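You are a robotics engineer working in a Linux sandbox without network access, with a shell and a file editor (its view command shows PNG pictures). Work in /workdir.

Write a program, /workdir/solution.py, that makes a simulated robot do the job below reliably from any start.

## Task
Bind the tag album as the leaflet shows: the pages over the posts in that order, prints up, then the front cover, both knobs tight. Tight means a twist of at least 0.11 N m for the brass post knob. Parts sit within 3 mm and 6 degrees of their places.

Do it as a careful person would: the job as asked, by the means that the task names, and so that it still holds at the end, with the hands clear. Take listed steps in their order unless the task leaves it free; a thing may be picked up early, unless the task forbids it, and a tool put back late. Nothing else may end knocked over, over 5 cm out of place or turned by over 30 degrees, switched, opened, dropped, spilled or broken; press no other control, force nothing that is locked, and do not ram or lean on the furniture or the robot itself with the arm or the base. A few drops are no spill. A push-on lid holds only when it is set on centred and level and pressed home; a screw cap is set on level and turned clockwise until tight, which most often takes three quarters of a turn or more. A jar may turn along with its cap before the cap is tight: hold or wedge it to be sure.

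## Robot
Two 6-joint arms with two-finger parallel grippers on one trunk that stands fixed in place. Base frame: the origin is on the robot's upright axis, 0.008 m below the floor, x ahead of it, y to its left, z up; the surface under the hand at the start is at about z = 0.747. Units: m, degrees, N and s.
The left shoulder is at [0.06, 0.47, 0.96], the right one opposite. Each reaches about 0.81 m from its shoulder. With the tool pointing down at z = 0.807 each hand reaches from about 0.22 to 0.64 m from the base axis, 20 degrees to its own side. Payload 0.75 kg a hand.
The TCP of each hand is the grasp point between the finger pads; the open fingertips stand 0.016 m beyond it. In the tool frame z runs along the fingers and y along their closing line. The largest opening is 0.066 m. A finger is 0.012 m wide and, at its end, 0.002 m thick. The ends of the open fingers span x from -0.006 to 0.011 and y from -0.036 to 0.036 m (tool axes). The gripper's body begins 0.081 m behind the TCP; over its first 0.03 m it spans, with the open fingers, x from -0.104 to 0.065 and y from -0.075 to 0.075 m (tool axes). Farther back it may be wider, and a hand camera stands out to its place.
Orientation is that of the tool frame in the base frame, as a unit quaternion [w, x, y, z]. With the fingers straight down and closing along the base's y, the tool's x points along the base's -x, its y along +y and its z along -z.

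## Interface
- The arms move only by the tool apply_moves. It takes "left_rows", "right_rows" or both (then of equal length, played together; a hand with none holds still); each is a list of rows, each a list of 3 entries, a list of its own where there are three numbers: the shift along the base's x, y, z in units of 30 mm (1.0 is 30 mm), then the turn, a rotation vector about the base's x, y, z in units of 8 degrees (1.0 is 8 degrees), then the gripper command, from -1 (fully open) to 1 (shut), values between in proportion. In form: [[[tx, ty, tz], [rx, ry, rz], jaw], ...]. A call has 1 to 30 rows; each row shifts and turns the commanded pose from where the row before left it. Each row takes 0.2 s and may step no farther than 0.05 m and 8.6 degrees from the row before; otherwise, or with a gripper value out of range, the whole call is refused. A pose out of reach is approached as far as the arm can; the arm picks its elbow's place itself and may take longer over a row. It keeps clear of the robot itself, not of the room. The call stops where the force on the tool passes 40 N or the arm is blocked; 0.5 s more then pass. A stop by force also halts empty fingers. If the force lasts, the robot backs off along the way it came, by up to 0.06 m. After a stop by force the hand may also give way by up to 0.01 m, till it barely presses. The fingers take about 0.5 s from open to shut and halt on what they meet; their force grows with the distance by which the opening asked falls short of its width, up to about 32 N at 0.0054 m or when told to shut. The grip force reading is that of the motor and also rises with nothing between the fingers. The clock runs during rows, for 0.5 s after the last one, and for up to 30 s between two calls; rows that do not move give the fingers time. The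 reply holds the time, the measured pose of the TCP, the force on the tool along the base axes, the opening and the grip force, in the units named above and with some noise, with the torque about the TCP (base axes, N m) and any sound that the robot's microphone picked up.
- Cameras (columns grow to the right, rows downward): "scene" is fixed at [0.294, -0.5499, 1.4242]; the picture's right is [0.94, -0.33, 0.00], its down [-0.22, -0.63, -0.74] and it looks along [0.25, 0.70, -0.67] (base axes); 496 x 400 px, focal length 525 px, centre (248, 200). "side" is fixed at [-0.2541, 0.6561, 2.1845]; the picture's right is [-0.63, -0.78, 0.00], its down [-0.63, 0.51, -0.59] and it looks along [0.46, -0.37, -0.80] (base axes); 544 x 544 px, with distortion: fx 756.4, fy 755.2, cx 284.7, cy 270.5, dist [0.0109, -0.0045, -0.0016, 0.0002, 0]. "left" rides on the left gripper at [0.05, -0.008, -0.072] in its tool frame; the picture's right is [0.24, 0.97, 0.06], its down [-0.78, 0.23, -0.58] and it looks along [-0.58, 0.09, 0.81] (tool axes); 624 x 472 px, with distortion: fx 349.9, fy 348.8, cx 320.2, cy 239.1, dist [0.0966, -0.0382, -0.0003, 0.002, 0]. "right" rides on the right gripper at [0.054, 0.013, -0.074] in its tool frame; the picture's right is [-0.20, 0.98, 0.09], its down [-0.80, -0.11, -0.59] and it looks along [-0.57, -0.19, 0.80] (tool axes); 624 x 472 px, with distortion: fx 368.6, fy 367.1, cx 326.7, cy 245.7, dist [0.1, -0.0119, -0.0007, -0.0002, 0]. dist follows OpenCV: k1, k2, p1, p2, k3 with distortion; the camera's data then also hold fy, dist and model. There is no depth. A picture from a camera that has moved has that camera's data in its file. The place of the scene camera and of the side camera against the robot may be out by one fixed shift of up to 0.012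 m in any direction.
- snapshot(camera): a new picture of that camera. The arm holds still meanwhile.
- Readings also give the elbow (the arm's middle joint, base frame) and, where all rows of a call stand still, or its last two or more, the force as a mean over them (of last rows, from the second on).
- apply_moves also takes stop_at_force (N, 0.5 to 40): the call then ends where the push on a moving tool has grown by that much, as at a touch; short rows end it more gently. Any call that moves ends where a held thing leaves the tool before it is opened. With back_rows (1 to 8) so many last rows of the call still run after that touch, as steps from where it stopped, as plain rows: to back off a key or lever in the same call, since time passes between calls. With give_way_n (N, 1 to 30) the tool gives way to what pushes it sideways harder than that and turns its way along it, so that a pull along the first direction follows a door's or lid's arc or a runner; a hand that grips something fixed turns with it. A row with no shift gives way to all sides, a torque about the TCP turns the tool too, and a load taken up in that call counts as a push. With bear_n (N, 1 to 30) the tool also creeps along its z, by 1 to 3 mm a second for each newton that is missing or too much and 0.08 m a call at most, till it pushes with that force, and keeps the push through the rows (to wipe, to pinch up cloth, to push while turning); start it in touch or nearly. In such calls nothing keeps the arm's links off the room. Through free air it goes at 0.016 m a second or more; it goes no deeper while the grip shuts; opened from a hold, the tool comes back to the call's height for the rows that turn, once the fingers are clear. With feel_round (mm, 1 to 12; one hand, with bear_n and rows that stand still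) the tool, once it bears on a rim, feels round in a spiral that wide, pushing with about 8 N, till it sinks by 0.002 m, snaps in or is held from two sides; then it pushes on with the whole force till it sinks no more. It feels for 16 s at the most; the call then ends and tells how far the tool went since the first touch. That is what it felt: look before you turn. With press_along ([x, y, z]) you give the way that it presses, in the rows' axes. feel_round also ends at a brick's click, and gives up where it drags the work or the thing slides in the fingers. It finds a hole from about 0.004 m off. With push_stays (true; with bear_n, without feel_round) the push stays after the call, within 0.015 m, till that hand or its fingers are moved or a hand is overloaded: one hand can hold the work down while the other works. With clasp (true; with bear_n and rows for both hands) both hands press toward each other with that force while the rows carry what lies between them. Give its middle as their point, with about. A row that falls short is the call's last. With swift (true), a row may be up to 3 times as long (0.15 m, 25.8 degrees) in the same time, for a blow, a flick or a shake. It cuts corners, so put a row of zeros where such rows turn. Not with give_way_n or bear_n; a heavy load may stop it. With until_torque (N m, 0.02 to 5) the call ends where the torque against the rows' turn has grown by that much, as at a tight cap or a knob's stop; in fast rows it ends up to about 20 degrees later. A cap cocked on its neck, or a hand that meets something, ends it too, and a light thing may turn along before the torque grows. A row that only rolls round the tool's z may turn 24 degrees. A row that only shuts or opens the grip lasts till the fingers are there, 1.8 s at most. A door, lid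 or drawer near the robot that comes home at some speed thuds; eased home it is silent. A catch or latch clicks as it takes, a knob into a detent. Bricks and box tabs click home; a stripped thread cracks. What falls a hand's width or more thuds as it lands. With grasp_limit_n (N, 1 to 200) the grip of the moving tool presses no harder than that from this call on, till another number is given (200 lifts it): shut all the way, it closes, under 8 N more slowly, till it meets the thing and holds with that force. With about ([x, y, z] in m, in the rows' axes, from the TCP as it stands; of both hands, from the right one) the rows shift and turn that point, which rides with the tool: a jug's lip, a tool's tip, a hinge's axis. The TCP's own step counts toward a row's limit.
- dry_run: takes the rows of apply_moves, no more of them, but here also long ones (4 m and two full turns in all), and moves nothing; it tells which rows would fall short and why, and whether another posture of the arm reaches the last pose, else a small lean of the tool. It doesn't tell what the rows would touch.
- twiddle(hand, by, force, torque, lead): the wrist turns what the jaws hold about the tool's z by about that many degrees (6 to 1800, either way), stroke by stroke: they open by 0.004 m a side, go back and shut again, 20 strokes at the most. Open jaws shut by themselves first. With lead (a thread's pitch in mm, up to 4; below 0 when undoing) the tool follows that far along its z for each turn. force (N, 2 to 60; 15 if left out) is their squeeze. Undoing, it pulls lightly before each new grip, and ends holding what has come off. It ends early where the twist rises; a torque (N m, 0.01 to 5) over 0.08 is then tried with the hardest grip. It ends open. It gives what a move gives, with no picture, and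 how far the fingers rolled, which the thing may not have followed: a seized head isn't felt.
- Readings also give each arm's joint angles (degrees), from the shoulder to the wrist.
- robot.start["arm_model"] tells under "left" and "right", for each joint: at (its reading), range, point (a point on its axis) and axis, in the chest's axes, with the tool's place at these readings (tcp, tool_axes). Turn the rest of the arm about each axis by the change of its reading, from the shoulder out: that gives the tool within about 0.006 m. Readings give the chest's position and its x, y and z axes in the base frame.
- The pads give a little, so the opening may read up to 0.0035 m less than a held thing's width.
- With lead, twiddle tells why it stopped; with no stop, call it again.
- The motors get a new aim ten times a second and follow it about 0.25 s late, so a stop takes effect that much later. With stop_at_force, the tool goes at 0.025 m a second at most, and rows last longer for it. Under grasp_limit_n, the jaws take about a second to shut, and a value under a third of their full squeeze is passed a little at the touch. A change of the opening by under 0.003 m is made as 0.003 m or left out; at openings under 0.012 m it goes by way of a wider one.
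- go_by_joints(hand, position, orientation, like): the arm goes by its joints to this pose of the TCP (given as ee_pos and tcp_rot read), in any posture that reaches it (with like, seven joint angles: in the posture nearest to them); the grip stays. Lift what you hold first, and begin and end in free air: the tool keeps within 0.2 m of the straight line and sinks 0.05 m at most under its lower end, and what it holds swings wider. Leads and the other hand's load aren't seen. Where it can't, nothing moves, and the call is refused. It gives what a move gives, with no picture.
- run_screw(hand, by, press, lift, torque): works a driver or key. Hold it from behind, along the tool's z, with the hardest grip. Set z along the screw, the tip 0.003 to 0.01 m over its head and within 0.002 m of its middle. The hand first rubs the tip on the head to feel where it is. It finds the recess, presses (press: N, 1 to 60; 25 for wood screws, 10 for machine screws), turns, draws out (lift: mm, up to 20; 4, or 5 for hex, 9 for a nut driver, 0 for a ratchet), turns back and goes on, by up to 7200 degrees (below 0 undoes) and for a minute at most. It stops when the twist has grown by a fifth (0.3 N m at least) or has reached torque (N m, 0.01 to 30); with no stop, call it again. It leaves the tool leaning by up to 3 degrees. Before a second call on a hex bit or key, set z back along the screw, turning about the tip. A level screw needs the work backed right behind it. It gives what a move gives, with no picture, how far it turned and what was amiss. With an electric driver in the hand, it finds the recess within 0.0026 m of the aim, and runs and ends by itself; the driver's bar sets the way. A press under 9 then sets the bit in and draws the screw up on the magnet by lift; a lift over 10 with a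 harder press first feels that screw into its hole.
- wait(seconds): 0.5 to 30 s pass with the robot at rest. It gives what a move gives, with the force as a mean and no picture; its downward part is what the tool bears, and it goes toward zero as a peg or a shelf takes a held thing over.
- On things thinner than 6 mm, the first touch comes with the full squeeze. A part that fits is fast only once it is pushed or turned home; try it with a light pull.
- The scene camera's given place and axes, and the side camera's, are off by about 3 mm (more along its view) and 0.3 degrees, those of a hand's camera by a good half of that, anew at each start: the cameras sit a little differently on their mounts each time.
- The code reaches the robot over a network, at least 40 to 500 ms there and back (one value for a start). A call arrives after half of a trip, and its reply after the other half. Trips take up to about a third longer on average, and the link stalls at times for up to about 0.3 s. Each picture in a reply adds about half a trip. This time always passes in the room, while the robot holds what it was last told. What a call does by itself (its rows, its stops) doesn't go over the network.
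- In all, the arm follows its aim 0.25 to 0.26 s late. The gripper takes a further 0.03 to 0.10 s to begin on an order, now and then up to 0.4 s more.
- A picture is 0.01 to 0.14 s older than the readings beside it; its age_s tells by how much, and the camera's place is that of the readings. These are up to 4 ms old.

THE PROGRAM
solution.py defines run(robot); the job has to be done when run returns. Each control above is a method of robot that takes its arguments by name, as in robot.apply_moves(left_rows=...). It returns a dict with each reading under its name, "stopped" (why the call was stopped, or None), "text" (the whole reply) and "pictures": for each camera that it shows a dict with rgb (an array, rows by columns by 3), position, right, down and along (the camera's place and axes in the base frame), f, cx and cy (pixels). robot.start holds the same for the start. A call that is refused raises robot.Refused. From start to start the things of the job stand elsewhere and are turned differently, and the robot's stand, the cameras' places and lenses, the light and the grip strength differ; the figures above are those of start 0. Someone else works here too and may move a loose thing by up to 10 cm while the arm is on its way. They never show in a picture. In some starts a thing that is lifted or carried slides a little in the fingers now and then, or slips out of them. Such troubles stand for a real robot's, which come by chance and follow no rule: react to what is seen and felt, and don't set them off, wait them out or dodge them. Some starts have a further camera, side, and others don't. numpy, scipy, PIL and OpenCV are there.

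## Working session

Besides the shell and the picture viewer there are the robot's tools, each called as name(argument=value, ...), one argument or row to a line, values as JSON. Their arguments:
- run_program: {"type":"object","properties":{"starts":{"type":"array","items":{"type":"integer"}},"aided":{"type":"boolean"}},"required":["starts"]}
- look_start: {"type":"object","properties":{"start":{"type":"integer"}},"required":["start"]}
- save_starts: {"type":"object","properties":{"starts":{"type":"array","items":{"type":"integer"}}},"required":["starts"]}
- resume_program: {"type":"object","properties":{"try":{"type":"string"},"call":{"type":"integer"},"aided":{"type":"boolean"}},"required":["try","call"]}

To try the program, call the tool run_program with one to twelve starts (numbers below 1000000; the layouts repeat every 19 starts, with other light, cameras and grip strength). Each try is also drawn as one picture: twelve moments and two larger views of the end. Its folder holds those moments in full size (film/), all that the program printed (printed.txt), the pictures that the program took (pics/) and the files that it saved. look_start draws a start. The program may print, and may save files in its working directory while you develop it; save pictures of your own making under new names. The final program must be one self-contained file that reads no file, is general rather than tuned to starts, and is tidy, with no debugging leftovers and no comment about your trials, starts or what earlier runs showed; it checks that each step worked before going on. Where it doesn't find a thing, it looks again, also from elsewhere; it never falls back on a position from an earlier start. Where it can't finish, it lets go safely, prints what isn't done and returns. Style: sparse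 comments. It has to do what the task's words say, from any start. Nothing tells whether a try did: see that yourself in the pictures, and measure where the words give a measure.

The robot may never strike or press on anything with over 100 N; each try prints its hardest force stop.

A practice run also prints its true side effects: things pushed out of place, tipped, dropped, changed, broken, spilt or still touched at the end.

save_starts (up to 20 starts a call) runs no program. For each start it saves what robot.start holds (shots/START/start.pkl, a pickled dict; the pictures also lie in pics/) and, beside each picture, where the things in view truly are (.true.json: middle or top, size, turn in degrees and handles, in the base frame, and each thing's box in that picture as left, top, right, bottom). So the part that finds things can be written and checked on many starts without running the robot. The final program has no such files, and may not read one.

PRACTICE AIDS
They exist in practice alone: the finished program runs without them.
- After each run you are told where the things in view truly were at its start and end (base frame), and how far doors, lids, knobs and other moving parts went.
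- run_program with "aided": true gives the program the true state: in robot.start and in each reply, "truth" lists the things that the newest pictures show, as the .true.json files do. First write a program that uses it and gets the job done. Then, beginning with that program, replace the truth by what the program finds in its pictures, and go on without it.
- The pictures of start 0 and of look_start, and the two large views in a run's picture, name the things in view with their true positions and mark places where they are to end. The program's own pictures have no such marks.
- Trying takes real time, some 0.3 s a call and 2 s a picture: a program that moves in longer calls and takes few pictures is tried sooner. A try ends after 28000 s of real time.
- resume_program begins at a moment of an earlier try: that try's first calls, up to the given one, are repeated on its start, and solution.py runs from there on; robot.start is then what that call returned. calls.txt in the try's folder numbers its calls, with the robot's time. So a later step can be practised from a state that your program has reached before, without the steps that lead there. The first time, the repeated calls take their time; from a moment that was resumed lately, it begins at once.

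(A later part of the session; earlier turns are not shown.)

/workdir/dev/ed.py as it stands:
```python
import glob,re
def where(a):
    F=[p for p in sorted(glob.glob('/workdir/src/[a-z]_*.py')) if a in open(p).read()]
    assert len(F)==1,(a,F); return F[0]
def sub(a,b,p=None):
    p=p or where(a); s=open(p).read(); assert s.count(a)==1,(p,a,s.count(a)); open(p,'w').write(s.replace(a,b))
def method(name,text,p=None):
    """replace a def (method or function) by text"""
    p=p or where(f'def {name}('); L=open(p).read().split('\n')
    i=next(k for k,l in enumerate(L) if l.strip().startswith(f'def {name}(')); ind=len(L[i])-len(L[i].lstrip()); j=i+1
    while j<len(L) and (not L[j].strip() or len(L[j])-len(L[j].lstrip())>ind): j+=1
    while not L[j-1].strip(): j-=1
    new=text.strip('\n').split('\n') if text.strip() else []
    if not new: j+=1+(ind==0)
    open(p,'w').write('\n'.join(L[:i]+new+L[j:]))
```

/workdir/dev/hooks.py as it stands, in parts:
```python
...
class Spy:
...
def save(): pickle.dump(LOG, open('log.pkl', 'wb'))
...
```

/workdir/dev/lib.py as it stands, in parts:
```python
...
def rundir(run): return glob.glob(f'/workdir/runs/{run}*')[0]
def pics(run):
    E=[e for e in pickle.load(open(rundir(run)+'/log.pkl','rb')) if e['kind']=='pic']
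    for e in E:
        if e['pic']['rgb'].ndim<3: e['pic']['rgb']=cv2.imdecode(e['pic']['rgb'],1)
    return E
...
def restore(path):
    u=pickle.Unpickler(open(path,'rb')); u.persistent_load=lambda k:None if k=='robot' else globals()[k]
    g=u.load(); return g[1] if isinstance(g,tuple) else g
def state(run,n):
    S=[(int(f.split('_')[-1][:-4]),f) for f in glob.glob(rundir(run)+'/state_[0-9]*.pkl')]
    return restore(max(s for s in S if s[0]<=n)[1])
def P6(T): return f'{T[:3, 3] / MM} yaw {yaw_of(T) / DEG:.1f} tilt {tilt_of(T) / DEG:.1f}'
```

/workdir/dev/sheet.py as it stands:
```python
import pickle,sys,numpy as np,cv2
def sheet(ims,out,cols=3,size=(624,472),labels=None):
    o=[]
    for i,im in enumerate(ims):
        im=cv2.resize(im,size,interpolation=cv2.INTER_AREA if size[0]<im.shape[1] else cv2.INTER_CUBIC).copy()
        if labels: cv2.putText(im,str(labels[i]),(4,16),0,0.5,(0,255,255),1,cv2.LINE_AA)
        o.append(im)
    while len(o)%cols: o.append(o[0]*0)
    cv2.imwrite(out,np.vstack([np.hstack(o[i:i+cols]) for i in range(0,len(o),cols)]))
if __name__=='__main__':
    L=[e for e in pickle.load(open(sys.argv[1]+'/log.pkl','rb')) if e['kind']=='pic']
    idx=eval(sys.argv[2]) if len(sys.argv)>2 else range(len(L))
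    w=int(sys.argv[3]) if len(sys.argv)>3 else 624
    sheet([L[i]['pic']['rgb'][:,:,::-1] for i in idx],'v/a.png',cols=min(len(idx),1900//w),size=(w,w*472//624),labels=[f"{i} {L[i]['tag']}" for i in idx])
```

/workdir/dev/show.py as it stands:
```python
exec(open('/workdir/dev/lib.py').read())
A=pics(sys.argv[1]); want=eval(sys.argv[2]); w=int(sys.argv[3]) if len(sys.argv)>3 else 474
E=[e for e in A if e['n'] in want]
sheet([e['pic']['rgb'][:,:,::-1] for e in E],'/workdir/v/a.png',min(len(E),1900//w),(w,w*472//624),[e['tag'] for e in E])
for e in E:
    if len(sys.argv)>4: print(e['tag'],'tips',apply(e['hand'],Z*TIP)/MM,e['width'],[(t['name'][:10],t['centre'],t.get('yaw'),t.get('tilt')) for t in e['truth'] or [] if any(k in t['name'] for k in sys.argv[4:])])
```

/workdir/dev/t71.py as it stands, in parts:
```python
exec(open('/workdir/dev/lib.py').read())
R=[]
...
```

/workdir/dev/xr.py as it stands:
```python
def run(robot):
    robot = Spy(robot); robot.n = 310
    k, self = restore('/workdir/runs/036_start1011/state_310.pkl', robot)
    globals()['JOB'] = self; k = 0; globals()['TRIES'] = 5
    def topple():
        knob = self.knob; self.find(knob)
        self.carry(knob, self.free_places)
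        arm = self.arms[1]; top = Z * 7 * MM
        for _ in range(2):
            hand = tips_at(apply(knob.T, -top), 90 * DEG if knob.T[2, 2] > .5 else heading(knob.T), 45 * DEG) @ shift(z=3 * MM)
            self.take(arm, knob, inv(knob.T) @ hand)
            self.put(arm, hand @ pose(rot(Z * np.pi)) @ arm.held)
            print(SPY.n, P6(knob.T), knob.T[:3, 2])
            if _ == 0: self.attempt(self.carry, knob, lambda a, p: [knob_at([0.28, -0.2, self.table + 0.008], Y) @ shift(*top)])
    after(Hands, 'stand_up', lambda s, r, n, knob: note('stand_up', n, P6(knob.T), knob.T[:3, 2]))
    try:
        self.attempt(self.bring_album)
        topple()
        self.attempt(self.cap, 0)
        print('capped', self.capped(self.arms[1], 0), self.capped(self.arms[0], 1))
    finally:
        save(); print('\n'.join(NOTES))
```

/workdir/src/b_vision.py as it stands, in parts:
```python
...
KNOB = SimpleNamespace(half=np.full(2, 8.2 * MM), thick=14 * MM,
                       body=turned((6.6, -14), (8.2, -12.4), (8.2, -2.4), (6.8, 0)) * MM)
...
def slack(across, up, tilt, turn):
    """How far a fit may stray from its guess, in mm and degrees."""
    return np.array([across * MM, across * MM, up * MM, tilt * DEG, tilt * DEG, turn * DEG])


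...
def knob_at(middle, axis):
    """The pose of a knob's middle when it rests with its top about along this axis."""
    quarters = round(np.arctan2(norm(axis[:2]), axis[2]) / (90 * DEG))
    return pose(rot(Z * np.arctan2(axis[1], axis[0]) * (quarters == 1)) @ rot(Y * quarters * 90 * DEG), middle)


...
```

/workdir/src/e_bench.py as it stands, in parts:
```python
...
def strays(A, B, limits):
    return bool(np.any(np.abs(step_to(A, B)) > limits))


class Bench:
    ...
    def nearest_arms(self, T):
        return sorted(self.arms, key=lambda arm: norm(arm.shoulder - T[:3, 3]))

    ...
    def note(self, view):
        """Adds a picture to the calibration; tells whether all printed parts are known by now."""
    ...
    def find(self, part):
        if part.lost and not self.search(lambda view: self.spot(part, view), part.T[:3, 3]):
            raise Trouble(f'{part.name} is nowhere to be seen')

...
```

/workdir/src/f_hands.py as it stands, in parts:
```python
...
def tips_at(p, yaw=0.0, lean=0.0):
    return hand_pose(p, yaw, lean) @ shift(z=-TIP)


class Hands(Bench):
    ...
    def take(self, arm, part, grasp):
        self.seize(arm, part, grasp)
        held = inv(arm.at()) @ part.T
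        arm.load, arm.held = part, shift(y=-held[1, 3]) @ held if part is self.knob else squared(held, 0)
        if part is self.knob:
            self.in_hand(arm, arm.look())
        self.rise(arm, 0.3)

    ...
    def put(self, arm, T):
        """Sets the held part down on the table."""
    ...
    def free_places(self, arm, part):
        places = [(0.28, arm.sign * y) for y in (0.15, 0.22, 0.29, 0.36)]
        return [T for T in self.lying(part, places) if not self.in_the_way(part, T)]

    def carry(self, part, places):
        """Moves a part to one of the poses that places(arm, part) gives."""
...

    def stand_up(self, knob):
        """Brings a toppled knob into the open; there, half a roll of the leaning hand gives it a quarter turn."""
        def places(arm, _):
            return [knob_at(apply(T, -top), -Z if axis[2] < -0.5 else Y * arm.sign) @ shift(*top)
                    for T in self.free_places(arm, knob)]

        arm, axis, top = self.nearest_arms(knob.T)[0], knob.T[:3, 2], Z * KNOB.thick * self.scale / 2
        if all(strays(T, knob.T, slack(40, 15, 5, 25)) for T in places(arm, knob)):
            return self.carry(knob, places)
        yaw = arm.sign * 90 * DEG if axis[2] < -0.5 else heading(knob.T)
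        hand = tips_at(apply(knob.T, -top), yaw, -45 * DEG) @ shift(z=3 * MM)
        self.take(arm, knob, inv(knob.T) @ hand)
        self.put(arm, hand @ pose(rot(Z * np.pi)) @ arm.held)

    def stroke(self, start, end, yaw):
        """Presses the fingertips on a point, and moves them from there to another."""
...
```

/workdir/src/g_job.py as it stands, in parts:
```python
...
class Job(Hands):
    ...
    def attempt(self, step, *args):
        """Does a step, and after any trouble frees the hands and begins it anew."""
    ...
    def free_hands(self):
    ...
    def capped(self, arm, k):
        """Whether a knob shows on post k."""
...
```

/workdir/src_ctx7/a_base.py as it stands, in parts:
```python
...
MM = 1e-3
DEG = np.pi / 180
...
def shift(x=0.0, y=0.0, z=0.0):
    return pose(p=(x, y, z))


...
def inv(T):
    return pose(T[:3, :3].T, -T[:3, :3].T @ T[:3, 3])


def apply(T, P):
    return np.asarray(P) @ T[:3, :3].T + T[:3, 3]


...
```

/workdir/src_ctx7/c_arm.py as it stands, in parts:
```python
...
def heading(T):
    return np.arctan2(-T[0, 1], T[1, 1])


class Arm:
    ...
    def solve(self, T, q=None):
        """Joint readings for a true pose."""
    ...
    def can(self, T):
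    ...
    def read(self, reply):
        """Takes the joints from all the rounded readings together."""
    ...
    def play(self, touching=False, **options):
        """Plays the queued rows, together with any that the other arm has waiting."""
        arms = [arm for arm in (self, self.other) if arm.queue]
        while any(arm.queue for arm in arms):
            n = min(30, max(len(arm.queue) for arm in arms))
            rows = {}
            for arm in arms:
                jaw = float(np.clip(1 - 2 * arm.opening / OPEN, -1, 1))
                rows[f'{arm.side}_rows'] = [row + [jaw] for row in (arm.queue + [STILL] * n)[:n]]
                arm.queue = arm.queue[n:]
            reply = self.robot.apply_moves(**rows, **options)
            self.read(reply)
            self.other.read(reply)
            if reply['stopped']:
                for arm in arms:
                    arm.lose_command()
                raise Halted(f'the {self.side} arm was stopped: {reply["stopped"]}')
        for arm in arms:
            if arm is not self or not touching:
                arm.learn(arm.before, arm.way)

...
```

resume_program(
  try="036_start1011",
  call=310,
)

```text
start 1011: the program crashed; ended at 616 s after 52 calls; force stops 0; side effects: the hand isn't clear of tj knob0; picture: runs/038_start1011/film.png
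truly, at the start (base frame, m): album back cover middle [0.515, -0.041, 0.764], turned 46.0 degrees; blue album page middle [0.625, 0.159, 0.758], turned 74.0 degrees; yellow album page middle [0.611, -0.149, 0.757], turned 94.0 degrees; red album page middle [0.617, 0.269, 0.758], turned 111.0 degrees; green album page middle [0.616, -0.25, 0.757], turned 123.0 degrees; pink album page middle [0.496, 0.153, 0.758], turned 75.0 degrees; purple album page middle [0.485, -0.252, 0.757], turned -83.0 degrees; orange album page middle [0.48, -0.156, 0.757], turned -91.0 degrees; album front cover middle [0.493, 0.251, 0.758], turned -56.0 degrees; brass post knob middle [0.587, -0.327, 0.754], turned 51.0 degrees; brass post knob middle [0.508, -0.349, 0.754], turned -73.0 degrees; cover board middle [0.55, -0.24, 0.747], turned -87.0 degrees; yellow t-shirt middle [0.378, -0.709, 0.768], its own corners (two of the hem, then the upper outer ends) [[0.441, -0.725, 0.742], [0.41, -0.639, 0.742], [0.379, -0.613, 0.741], [0.424, -0.79, 0.741]], the middle of its top edge [0.277, -0.691, 0.742], 20% lying open
truly, at the end (base frame, m): album back cover middle [0.288, 0.0, 0.764], turned 1.0 degrees; blue album page middle [0.287, 0.004, 0.747], turned 0.0 degrees; yellow album page middle [0.289, 0.003, 0.751], turned 0.0 degrees; red album page middle [0.287, 0.005, 0.755], turned 1.0 degrees; green album page middle [0.288, 0.004, 0.76], turned 0.0 degrees; pink album page middle [0.287, 0.004, 0.764], turned 1.0 degrees; purple album page middle [0.289, 0.003, 0.768], turned 0.0 degrees; orange album page middle [0.287, 0.005, 0.773], turned 1.0 degrees; album front cover middle [0.287, -0.001, 0.777], turned 0.0 degrees; brass post knob middle [0.283, -0.148, 0.747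], turned 50.0 degrees; brass post knob middle [0.508, -0.349, 0.754], turned -73.0 degrees; page board middle [0.553, 0.207, 0.748], turned -85.0 degrees; cover board middle [0.55, -0.24, 0.747], turned -87.0 degrees
362 TROUBLE the fingers do not get down beside a knob ['topple', 'take', 'seize']
Traceback (most recent call last):
  File "solution.py", line 1950, in run
    topple()
    ~~~~~~^^
  File "solution.py", line 1943, in topple
    self.take(arm, knob, inv(knob.T) @ hand)
    ~~~~~~~~~^^^^^^^^^^^^^^^^^^^^^^^^^^^^^^^
  File "solution.py", line 1375, in take
    self.seize(arm, part, grasp)
    ~~~~~~~~~~^^^^^^^^^^^^^^^^^^
  File "solution.py", line 1370, in seize
    raise Trouble(f'the fingers do not get down beside {part.name}')
<run_path>.Trouble: the fingers do not get down beside a knob
```

```bash
cd /workdir; tail -20 runs/038_start1011/trace.txt | cut -c1-170; python3 dev/show.py 038_start1011 "range(343,400)" 474
```

```text
   316 swing miss 1.9 z 774.0 True
   318 swing miss 2.1 z 739.4 True
   322 in_hand True 0.0538 [-0.82 -1.06 10.79] up [0.04 0.37] [287.78  -0.06 757.86] yaw -0.0 tilt 0.6 []
   324 swing miss 5.7 z 739.5 True
   328 spot right a knob [ 589.08 -331.15  757.56] yaw 0.0 tilt 0.0 []
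   330 spot right a knob [ 587.14 -329.77  760.79] yaw 0.0 tilt 0.0 []
   332 spot right a knob [ 587.23 -330.1   760.79] yaw 0.0 tilt 0.0 []
   334 aim calls 0 [0.53 0.27 0.22]
   335 spot right a knob [ 586.84 -329.74  760.65] yaw 0.0 tilt 0.0 []
   336 swing miss 0.3 z 750.6 True
   338 in_hand True 0.0155 [0.92 0.09 5.88] up [ 0.04 -0.03] [ 586.43 -330.12  760.88] yaw 0.1 tilt 0.1 []
   341 in_hand True 0.0155 [0.91 0.21 5.88] up [ 0.04 -0.03] [ 280.31 -147.14  823.07] yaw 0.2 tilt 0.0 []
   343 swing miss -1.3 z 763.2 True
   344 swing miss -1.2 z 749.9 True
   345 swing miss 5.8 z 743.4 True
   350 spot right a knob [ 283.23 -148.39  755.34] yaw 0.0 tilt 0.0 []
   352 spot right a knob [ 283.55 -148.78  753.11] yaw 0.0 tilt 0.0 []
   361 aim calls 7 [ 12.13 -10.78  53.59]
   362 spot right a knob [ 283.41 -148.56  752.76] yaw 0.0 tilt 0.0 []
362 TROUBLE the fingers do not get down beside a knob ['topple', 'take', 'seize']
```

View /workdir/runs/038_start1011/film.png

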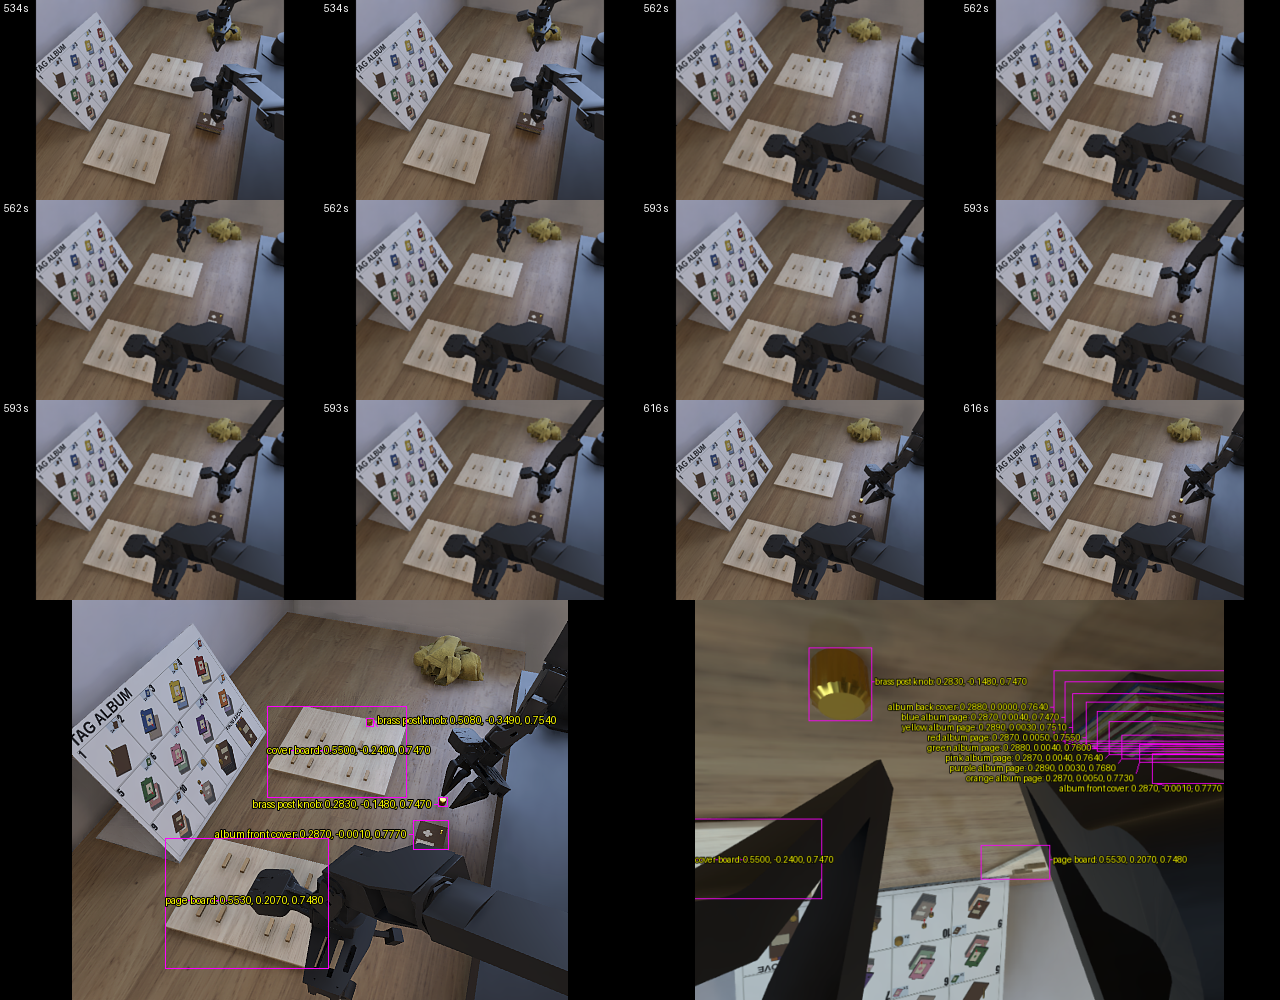

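```bash
cd /workdir; cat > dev/t72.py <<'X'
exec(open('/workdir/dev/lib.py').read())
job=state('036_start1011',310); arm=job.arms[1]; print(arm.range.T/DEG, arm.wrist)
L=pickle.load(open(rundir('038_start1011')+'/log.pkl','rb'))
for m in L:
    if m['kind']=='apply_moves' and 349<=m['n']<=356: print(m['n'],m['r']['right_joint angles'],m['r']['text'][:150].replace('\n',' '))
for x,y in ((.28,-.15),(.28,-.22),(.28,-.29),(.31,-.15),(.31,-.22)):
    out=np.array([x,y,0])-arm.shoulder; rad=np.arctan2(out[1],out[0])/DEG
    for yaw in (rad,70,90):
        for lean in (45,35):
            r=[]
            for T in (tips_at([x,y,job.table+.005],yaw*DEG,lean*DEG),tips_at([x,y,job.table+.005],(yaw-180)*DEG,-lean*DEG)):
                try: r+=[arm.can(T),np.round(arm.solve(T)/DEG), np.round(apply(T,arm.wrist),3)]
                except Trouble: r+=['x']
            print(x,y,round(yaw),lean,*r[:5])
X
python3 dev/t72.py
```

```text
[[-175. -104.    2. -175. -105. -175.]
 [ 175.   70.  178.  175.  126.  175.]] [-0.   0.  -0.2]
349 [56.0, 20.3, 0.0, 109.7, -1.1, 49.4, 65.7] clock: 598.8 left_ee_pos: [0.3519, 0.3333, 0.9033] left_tcp_rot: [-0.02, -0.014, 1.0, -0.012] left_wrist_force: [4.8, -1.5, -2.3] left_mean force: [4.
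351 [56.0, 8.2, 0.0, 138.1, -3.1, 3.8, 2.1] clock: 602.2 left_ee_pos: [0.3519, 0.3333, 0.9033] left_tcp_rot: [-0.02, -0.014, 1.0, -0.012] left_wrist_force: [5.3, -3.2, -1.5] left_ft_torque: [-0.
353 [56.0, 8.2, 0.0, 138.3, 1.8, 3.0, -1.8] clock: 603.5 left_ee_pos: [0.3519, 0.3333, 0.9033] left_tcp_rot: [-0.02, -0.014, 1.0, -0.012] left_wrist_force: [5.0, -2.8, -1.6] left_ft_torque: [-0.
354 [56.1, 8.2, 0.0, 138.3, 12.4, 3.0, -12.2] clock: 604.5 left_ee_pos: [0.3519, 0.3333, 0.9033] left_tcp_rot: [-0.02, -0.014, 1.0, -0.012] left_wrist_force: [4.7, -2.9, -1.4] left_ft_torque: [-0.
355 [56.1, 8.2, 0.0, 138.3, 15.8, 2.3, -15.3] clock: 605.5 left_ee_pos: [0.3519, 0.3333, 0.9033] left_tcp_rot: [-0.02, -0.014, 1.0, -0.012] left_wrist_force: [6.3, -2.2, -2.3] left_ft_torque: [-0.
356 [56.1, 8.2, 0.0, 138.3, 13.3, 2.2, -12.5] clock: 606.5 left_ee_pos: [0.3519, 0.3333, 0.9033] left_tcp_rot: [-0.02, -0.014, 1.0, -0.012] left_wrist_force: [5.5, -4.0, -1.1] left_ft_torque: [-0.
0.28 -0.15 55 45 False [ 56.  28. 144.  -1. -38.   0.] [ 0.19 -0.28  0.9 ] False [  56.   29.  144.   -1.  -38. -180.]
0.28 -0.15 55 35 False [ 56.  24. 139.  -1. -19.   0.] [ 0.21 -0.25  0.92] False [  56.   24.  139.   -1.  -19. -180.]
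0.28 -0.15 70 45 False [  47.   29.  142.  151.   36. -174.] [ 0.23 -0.29  0.9 ] False [ 47.  29. 142. 151.  37.   6.]
0.28 -0.15 70 35 False [  50.   25.  138.  141.   19. -160.] [ 0.24 -0.27  0.92] False [ 50.  25. 138. 141.  19.  19.]
0.28 -0.15 90 45 False [  38.   30.  136.  112.   37. -161.] [ 0.28 -0.3   0.9 ] True [ 38.  30. 136. 112.  37.  19.]
0.28 -0.15 90 35 True [  42.   26.  133.   97.   25. -141.] [ 0.28 -0.27  0.92] True [ 42.  26. 133.  98.  25.  39.]
0.28 -0.22 49 45 False [ 49.  28. 155.  -1. -48.   0.] [ 0.18 -0.33  0.9 ] False [  49.   28.  155.   -1.  -48. -180.]
0.28 -0.22 49 35 False [ 49.  21. 150.  -1. -27.   0.] [ 0.2  -0.31  0.92] False [  49.   21.  150.   -1.  -27. -180.]
0.28 -0.22 70 45 False [  33.   28.  151.  141.   44. -179.] [ 0.23 -0.36  0.9 ] False [ 33.  28. 151. 141.  44.   1.]
0.28 -0.22 70 35 False [  38.   22.  148.  135.   26. -166.] [ 0.24 -0.34  0.92] False [ 38.  22. 148. 135.  26.  13.]
0.28 -0.22 90 45 False [  25.   29.  143.  105.   42. -168.] [ 0.28 -0.37  0.9 ] True [ 25.  29. 143. 105.  42.  12.]
0.28 -0.22 90 35 True [  31.   23.  141.   96.   30. -152.] [ 0.28 -0.34  0.92] True [ 31.  23. 141.  96.  30.  28.]
0.28 -0.29 39 45 False [ 40.  30. 164.  -1. -59.   0.] [ 0.16 -0.39  0.9 ] False [  40.   30.  164.   -1.  -59. -180.]
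0.28 -0.29 39 35 False [ 40.  20. 160.  -1. -35.   0.] [ 0.18 -0.37  0.92] False [  40.   20.  160.   -1.  -35. -180.]
0.28 -0.29 70 45 False [ 13.  28. 156. 125.  47. 176.] [ 0.23 -0.43  0.9 ] False [ 13.  28. 156. 125.  47.  -4.]
0.28 -0.29 70 35 False [  20.   20.  154.  122.   31. -172.] [ 0.24 -0.41  0.92] False [ 20.  20. 154. 122.  31.   8.]
0.28 -0.29 90 45 False [   8.   28.  147.   91.   44. -172.] [ 0.28 -0.44  0.9 ] True [  8.  28. 147.  91.  44.   8.]
0.28 -0.29 90 35 False [  15.   22.  147.   87.   33. -159.] [ 0.28 -0.41  0.92] True [ 15.  22. 147.  87.  33.  21.]
0.31 -0.15 52 45 False [ 53.  29. 140.  -1. -35.   0.] [ 0.22 -0.27  0.9 ] False [  53.   29.  140.   -1.  -35. -180.]
0.31 -0.15 52 35 False [ 53.  25. 135.  -1. -16.   0.] [ 0.23 -0.25  0.92] False [  53.   25.  135.   -1.  -16. -180.]
0.31 -0.15 70 45 False [  42.   30.  138.  143.   34. -169.] [ 0.26 -0.29  0.9 ] True [ 42.  30. 138. 143.  34.  11.]
0.31 -0.15 70 35 True [  45.   26.  133.  128.   18. -151.] [ 0.27 -0.27  0.92] True [ 45.  26. 133. 128.  18.  29.]
0.31 -0.15 90 45 True [  35.   32.  130.  104.   37. -155.] [ 0.31 -0.3   0.9 ] True [ 35.  32. 130. 104.  37.  25.]
0.31 -0.15 90 35 True [  39.   28.  128.   87.   26. -134.] [ 0.31 -0.27  0.92] True [ 39.  28. 128.  88.  26.  46.]
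0.31 -0.22 45 45 False [ 46.  28. 151.  -1. -44.   0.] [ 0.2  -0.33  0.9 ] False [  46.   28.  151.   -1.  -44. -180.]
0.31 -0.22 45 35 False [ 46.  22. 146.  -1. -24.   0.] [ 0.22 -0.31  0.92] False [  46.   22.  146.   -1.  -24. -180.]
0.31 -0.22 70 45 False [  29.   28.  146.  133.   40. -174.] [ 0.26 -0.36  0.9 ] True [ 29.  28. 146. 133.  40.   6.]
0.31 -0.22 70 35 False [  33.   23.  143.  124.   24. -159.] [ 0.27 -0.34  0.92] True [ 33.  23. 143. 124.  25.  21.]
0.31 -0.22 90 45 False [  22.   30.  137.   97.   41. -161.] [ 0.31 -0.37  0.9 ] True [ 22.  30. 137.  97.  41.  19.]
0.31 -0.22 90 35 True [  28.   25.  136.   87.   30. -145.] [ 0.31 -0.34  0.92] True [ 27.  25. 136.  87.  30.  35.]
```

```bash
cd /workdir; python3 - <<'X'
exec(open('/workdir/dev/ed.py').read())
method('stand_up','''
    def stand_up(self, knob):
        """Brings a toppled knob into the open, or there gives it a quarter turn by swinging the hand over it."""
        def places(arm, _):
            return [knob_at(apply(T, -top), -Z if axis[2] < -0.5 else Y * arm.sign) @ shift(*top)
                    for T in self.free_places(arm, knob)[1:3]]

        arm, axis, top = self.nearest_arms(knob.T)[0], knob.T[:3, 2], Z * KNOB.thick * self.scale / 2
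        if all(strays(T, knob.T, slack(20, 15, 5, 15)) for T in places(arm, knob)):
            return self.carry(knob, places)
        yaw = arm.sign * 90 * DEG if axis[2] < -0.5 else heading(knob.T)
        before, after = (tips_at(apply(knob.T, -top), yaw, lean * DEG) @ shift(z=3 * MM) for lean in (-45, 45))
        self.take(arm, knob, inv(knob.T) @ before)
        self.put(arm, after @ arm.held)
''')
exec(open('/workdir/dev/lib.py').read())
job=state('036_start1011',310); arm=job.arms[1]
for x,y in ((.28,-.22),(.28,-.29),(.26,-.24),(.26,-.31)):
    for yaw in (-75,-90,-105):
        r=[]
        for lean in (-45,-20,45):
          for dz in (0.005,0.072):
            T=tips_at([x,y,job.table+dz],yaw*DEG,lean*DEG); r+=[arm.can(T),np.round(arm.solve(T)[3:]/DEG)]
        print(x,y,yaw,*r)
X
cat > dev/xc.py <<'X'
def run(robot):
    robot = Spy(robot); robot.n = CALL
    k, self = restore('/workdir/runs/RUN/state_CALL.pkl', robot)
    globals()['JOB'] = self; k = 0; globals()['TRIES'] = 5
    def topple():
        knob = self.knob; self.find(knob)
        self.carry(knob, lambda a, p: self.free_places(a, p)[4:])
        arm = self.arms[1]; top = Z * 7 * MM
        for _ in range(2):
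            before, after = (tips_at(apply(knob.T, -top), -90 * DEG, lean * DEG) @ shift(z=3 * MM) for lean in (-45, 45))
            self.take(arm, knob, inv(knob.T) @ before)
            self.put(arm, after @ arm.held)
            print(SPY.n, P6(knob.T), knob.T[:3, 2])
    after(Hands, 'stand_up', lambda s, r, n, knob: note('stand_up', n, P6(knob.T), knob.T[:3, 2]))
    try:
        self.attempt(self.bring_album)
        try: topple()
        except Trouble: self.free_hands()
        self.attempt(self.cap, 0)
        print('capped', self.capped(self.arms[1], 0), self.capped(self.arms[0], 1))
    finally:
        save(); print('\n'.join(NOTES))
X
sed -i 's/self.free_places(arm, knob)\[1:3\]\]/self.free_places(arm, knob) if 0.2 < abs(T[1, 3]) < 0.3]/' src/f_hands.py
sed 's/CALL/310/g; s/RUN/036_start1011/' dev/xc.py > dev/xr.py; dev/build.sh dev/xr.py
```

```text
0.28 -0.22 -75 True [81. 45. 21.] True [69. 48. 38.] True [46. 26. 70.] True [32. 36. 86.] True [-28.  77. 157.] True [-28.  84. 153.]
0.28 -0.22 -90 True [105.  42.  12.] True [88. 40. 34.] True [54. 19. 78.] True [ 32.  29. 101.] False [-21.  83. 162.] False [-21.  90. 159.]
0.28 -0.22 -105 True [132.  43.   3.] True [113.  33.  26.] False [62. 12. 87.] True [ 28.  23. 122.] False [-14.  87. 168.] False [-14.  95. 166.]
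0.28 -0.29 -75 True [70. 47. 16.] True [60. 53. 32.] True [48. 26. 55.] True [32. 38. 73.] False [-33.  67. 159.] True [-31.  76. 154.]
0.28 -0.29 -90 True [91. 44.  8.] True [75. 46. 30.] True [59. 20. 59.] True [35. 31. 86.] False [-25.  73. 163.] False [-24.  81. 159.]
0.28 -0.29 -105 True [116.  45.  -2.] True [96. 40. 25.] False [75. 14. 60.] True [ 35.  25. 103.] False [-18.  78. 167.] False [-17.  86. 164.]
0.26 -0.24 -75 True [83. 45. 15.] True [70. 48. 34.] True [51. 24. 63.] True [33. 34. 84.] False [-28.  74. 159.] False [-27.  81. 155.]
0.26 -0.24 -90 True [106.  43.   6.] True [88. 41. 30.] True [62. 17. 68.] True [34. 28. 99.] False [-20.  79. 164.] False [-20.  87. 161.]
0.26 -0.24 -105 False [133.  46.  -2.] False [114.  35.  22.] False [77. 11. 71.] False [ 30.  21. 119.] False [-13.  83. 169.] False [-13.  91. 168.]
0.26 -0.31 -75 True [69. 47. 12.] True [58. 53. 29.] True [52. 25. 48.] True [33. 37. 70.] False [-33.  64. 162.] False [-31.  73. 157.]
0.26 -0.31 -90 True [90. 45.  2.] True [73. 47. 27.] True [66. 20. 50.] True [36. 31. 83.] False [-25.  69. 165.] False [-24.  78. 161.]
0.26 -0.31 -105 False [114.  47.  -8.] False [93. 42. 22.] False [86. 15. 47.] False [37. 25. 98.] False [-18.  74. 168.] False [-17.  83. 166.]
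1954 solution.py
```

resume_program(
  try="036_start1011",
  call=310,
)

```text
start 1011: the program ran to its end; ended at 820 s after 165 calls; force stops 0; side effects: none; picture: runs/039_start1011/film.png
truly, at the start (base frame, m): album back cover middle [0.515, -0.041, 0.764], turned 46.0 degrees; blue album page middle [0.625, 0.159, 0.758], turned 74.0 degrees; yellow album page middle [0.611, -0.149, 0.757], turned 94.0 degrees; red album page middle [0.617, 0.269, 0.758], turned 111.0 degrees; green album page middle [0.616, -0.25, 0.757], turned 123.0 degrees; pink album page middle [0.496, 0.153, 0.758], turned 75.0 degrees; purple album page middle [0.485, -0.252, 0.757], turned -83.0 degrees; orange album page middle [0.48, -0.156, 0.757], turned -91.0 degrees; album front cover middle [0.493, 0.251, 0.758], turned -56.0 degrees; brass post knob middle [0.587, -0.327, 0.754], turned 51.0 degrees; brass post knob middle [0.508, -0.349, 0.754], turned -73.0 degrees; cover board middle [0.55, -0.24, 0.747], turned -87.0 degrees; yellow t-shirt middle [0.378, -0.709, 0.768], its own corners (two of the hem, then the upper outer ends) [[0.441, -0.725, 0.742], [0.41, -0.639, 0.742], [0.379, -0.613, 0.741], [0.424, -0.79, 0.741]], the middle of its top edge [0.277, -0.691, 0.742], 20% lying open
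truly, at the end (base frame, m): album back cover middle [0.289, 0.0, 0.764], turned -1.0 degrees; blue album page middle [0.289, 0.004, 0.747], turned -1.0 degrees; yellow album page middle [0.29, 0.003, 0.751], turned -1.0 degrees; red album page middle [0.289, 0.005, 0.755], turned -1.0 degrees; green album page middle [0.289, 0.004, 0.76], turned -2.0 degrees; pink album page middle [0.288, 0.004, 0.764], turned -1.0 degrees; purple album page middle [0.29, 0.003, 0.768], turned -1.0 degrees; orange album page middle [0.289, 0.004, 0.773], turned -1.0 degrees; album front cover middle [0.288, -0.001, 0.777], turned -1.0 degrees; brass post knob middle [0.272, 0.03, 0.791], turned -39.0 degrees; brass post knob middle [0.508, -0.349, 0.754], turned -73.0 degrees; cover board middle [0.55, -0.24, 0.747], turned -87.0 degrees; page board middle [0.553, 0.207, 0.748], turned -85.0 degrees; yellow t-shirt middle [0.378, -0.709, 0.768], its own corners (two of the hem, then the upper outer ends) [[0.441, -0.725, 0.742], [0.41, -0.639, 0.742], [0.379, -0.613, 0.741], [0.424, -0.79, 0.741]], the middle of its top edge [0.277, -0.691, 0.742], 20% lying open
369 [ 282.88 -206.45  747.45] yaw 89.8 tilt 90.0 [0. 1. 0.]
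389 [ 282.58 -210.28  742.08] yaw 0.0 tilt 180.0 [ 0.  0. -1.]
capped True False
410 stand_up 21 [ 282.74 -215.14  749.46] yaw -89.3 tilt 90.0 [ 0.01 -1.    0.  ]
431 stand_up 21 [ 282.82 -203.37  755.41] yaw 0.0 tilt 0.0 [0. 0. 1.]
456 depth -0.4
466 depth 2.7
```

```bash
cd /workdir; awk '($1>=640 && $1<=692) || ($1>=755 && $1<=792)' runs/036_start1008/trace.txt | cut -c1-130;  awk '($1>=928 && $1<=966)' runs/036_start1012/trace.txt | cut -c1-130; cat dev/t52.py
```

```text
   640 swing miss -1.5 z 782.5 True
   648 aim calls 7 [ 0.43  3.37 -0.56]
   649 swing miss -0.8 z 788.3
   650 swing miss -2.6 z 781.5 True
   658 aim calls 7 [-1.1   3.15 -0.  ]
   659 swing miss -5.4 z 783.9
   660 swing miss 3.8 z 788.1 True
   668 aim calls 7 [-0.54  2.38 -0.05]
   669 swing miss -4.0 z 785.3
   670 swing miss -0.3 z 784.0 True
   678 aim calls 7 [-0.69  2.2  -0.09]
   679 swing miss -3.7 z 785.6
   680 swing miss 1.2 z 785.5 True
   688 aim calls 7 [-0.38  1.8   0.1 ]
   689 swing miss -2.7 z 786.6
   690 swing miss 0.0 z 784.3 True
690 TROUBLE the fingers do not get round a knob ['attempt', 'fasten', 'grip_knob']
   760 aim calls 5 [ 0.32  0.48 -0.13]
   761 swing miss -1.2 z 788.7
   762 swing miss -0.9 z 783.9 True
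   769 aim calls 6 [0.17 0.23 0.19]
   770 swing miss -3.2 z 786.6
   771 swing miss -0.1 z 784.8 True
   779 aim calls 7 [-0.86  2.16 -0.45]
   780 swing miss -1.2 z 788.7
   781 swing miss -0.1 z 784.8 True
   789 aim calls 7 [-1.52  3.75  0.18]
   790 swing miss -3.2 z 786.7
   791 swing miss 0.1 z 784.9 True
791 TROUBLE the fingers do not get round a knob ['attempt', 'fasten', 'grip_knob']
   928 aim calls 0 [-0.64  0.61  0.03]
   929 spot left the back cover [291.44   7.87 751.85] yaw -3.9 tilt 0.0 []
   930 swing miss -2.1 z 785.2 True
   932 swing miss -1.0 z 748.8 True
   935 spot right the back cover [292.53   8.27 752.37] yaw -4.0 tilt 0.0 []
   936 aim calls 0 [-1.11  0.86 -0.13]
   937 roll q6 -149 lag -0.40 T -0.01 [274.32 -21.09 809.85] 0.6 0.0357
   942 aim calls 4 [-0.14  0.62 -0.51]
   943 swing miss 5.4 z 806.2
   944 swing miss 10.3 z 806.1 True
   946 aim calls 1 [-0.17 -0.56  0.22]
   947 swing miss 5.6 z 806.4
   948 swing miss 10.0 z 805.8 True
   949 aim calls 0 [ 0.25  0.27 -0.03]
   950 swing miss 5.4 z 806.3
   951 swing miss 10.0 z 805.9 True
   954 aim calls 2 [ 0.37  0.61 -0.06]
   955 swing miss 5.6 z 806.3
   956 swing miss 10.4 z 806.1 True
   957 aim calls 0 [-0.21  0.22 -0.33]
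   958 swing miss 5.4 z 806.3
   959 swing miss 10.0 z 805.9 True
   963 aim calls 3 [ 0.35  0.68 -0.09]
   964 swing miss 4.3 z 805.0
   965 swing miss -6.6 z 789.1 True
965 TROUBLE the fingers do not get round a knob ['attempt', 'fasten', 'grip_knob']
exec(open('/workdir/dev/lib.py').read())
run,lo,hi,k=sys.argv[1],int(sys.argv[2]),int(sys.argv[3]),int(sys.argv[4])
job=state(run,lo); arm=job.arms[k]; oth=arm.other; local=None
for e in pickle.load(open(rundir(run)+'/log.pkl','rb')):
    if e['kind']=='apply_moves' and lo<=e['n']<=hi:
        r=e['r']; arm.read(r); oth.read(r)
        if local is None: local=apply(inv(oth.at()),arm.tips())
        c=apply(oth.at(),local)
        print(e['n'],'%4.0f T %5.2f'%(arm.winding()/DEG,arm.torque),arm.tips()/MM,'by brace',c/MM,'in tool',(apply(inv(arm.at()),c)-TIPS)/MM,'w',arm.width,oth.width,r[oth.side+'_gripper_force'],r[arm.side+'_wrist_force'])
```

```bash
cd /workdir; awk '$1>=56 && $1<=125' runs/036_start1008/trace.txt | cut -c1-160
```

```text
   58 spot left the back cover [310.94   0.11 744.22] yaw 90.1 tilt 0.0 []
   60 spot left the blue page [587.44 139.05 758.63] yaw 75.7 tilt 0.0 []
   62 aim calls 0 [-0.1  -0.11  0.36]
   63 spot left the blue page [587.08 139.12 758.57] yaw 75.7 tilt 0.0 []
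   64 swing miss 1.6 z 754.3 True
   69 in_hand True 0.0512 [-3.34  0.22  8.14] up [-11.44   0.13] [306.87  22.93 799.81] yaw 89.9 tilt 0.3 []
   71 in_hand True 0.0512 [-3.34  0.22  8.15] up [-11.43   0.11] [344.26  19.87 805.14] yaw 90.2 tilt 0.2 []
   71 posts calls 5 [310.39   0.14 744.22] yaw 90.6 tilt 0.0 (array([26, 26]), 0.7, -0.1) []
   72 aim calls 0 [-0.48 -0.98 -0.01]
   73 swing miss -1.8 z 789.3
   80 aim calls 7 [-2.03 -1.26 -0.2 ]
   81 swing miss 5.9 z 786.4 True
   82 swing miss 6.4 z 785.9 True 0.0015
   83 in_hand True 0.0512 [-3.52  0.3   7.36] up [-10.31   1.5 ] [312.36   1.62 790.58] yaw 90.9 tilt 2.3 []
   84 swing miss -0.3 z 799.7
   86 in_hand True 0.0512 [-3.49  0.27  7.31] up [-10.36   1.51] [307.6   22.63 806.87] yaw 91.0 tilt 0.2 []
   88 in_hand True 0.0512 [-3.5   0.27  7.32] up [-10.35   1.47] [341.02  26.35 812.29] yaw 90.7 tilt 0.1 []
   88 posts calls 4 [309.62   1.81 744.18] yaw 90.4 tilt 0.0 (array([15, 34]), 0.64, -0.3) []
   89 aim calls 0 [ 0.65 -0.83  0.2 ]
   90 swing miss -1.7 z 789.3
   91 aim calls 1 [-0.15  0.01  0.27]
   92 swing miss 6.4 z 786.9 True
   93 swing miss 7.1 z 786.7 True 0.0015
   94 in_hand True 0.0512 [-3.52  0.3   7.16] up [-9.64  1.62] [310.22  -1.33 791.11] yaw 90.0 tilt 0.8 []
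   95 swing miss 1.1 z 801.1
   97 in_hand True 0.0512 [-3.47  0.28  6.98] up [-9.01  1.61] [305.6   21.02 804.74] yaw 90.2 tilt 1.0 []
   99 in_hand True 0.0512 [-3.41  0.29  8.31] up [-10.76   1.62] [341.98  28.52 809.61] yaw 90.6 tilt 1.8 []
   99 posts calls 4 [309.53   0.12 744.19] yaw 92.1 tilt 0.0 (array([31, 45]), 0.93, -0.5) []
   100 aim calls 0 [ 0.27 -0.67  0.23]
   101 swing miss 0.2 z 791.2
   103 aim calls 2 [ 0.09  0.62 -0.28]
   104 swing miss 6.3 z 786.9 True
   105 swing miss 7.4 z 786.9 True 0.0015
   106 in_hand True 0.0512 [-3.49  0.35  7.74] up [-10.65   2.82] [310.33  -5.85 791.38] yaw 92.2 tilt 1.7 []
   107 swing miss -3.5 z 796.5
107 TROUBLE the blue page does not go over the posts ['attempt', 'bind', 'thread']
   110 in_hand True 0.0512 [-3.48  0.33  7.72] up [-10.74   2.77] [280.74 149.15 825.19] yaw 89.8 tilt 0.6 []
   112 swing miss -1.5 z 748.9 True
   113 swing miss 6.4 z 741.4 True
   118 spot left the back cover [310.2    0.   744.21] yaw 91.6 tilt 0.0 []
   120 spot left the blue page [282.37 144.29 743.71] yaw 89.6 tilt 0.0 []
   122 aim calls 0 [ 0.47 -0.53 -0.08]
   123 spot left the blue page [282.21 144.39 743.45] yaw 89.7 tilt 0.0 []
   124 swing miss 1.6 z 739.2 True
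```

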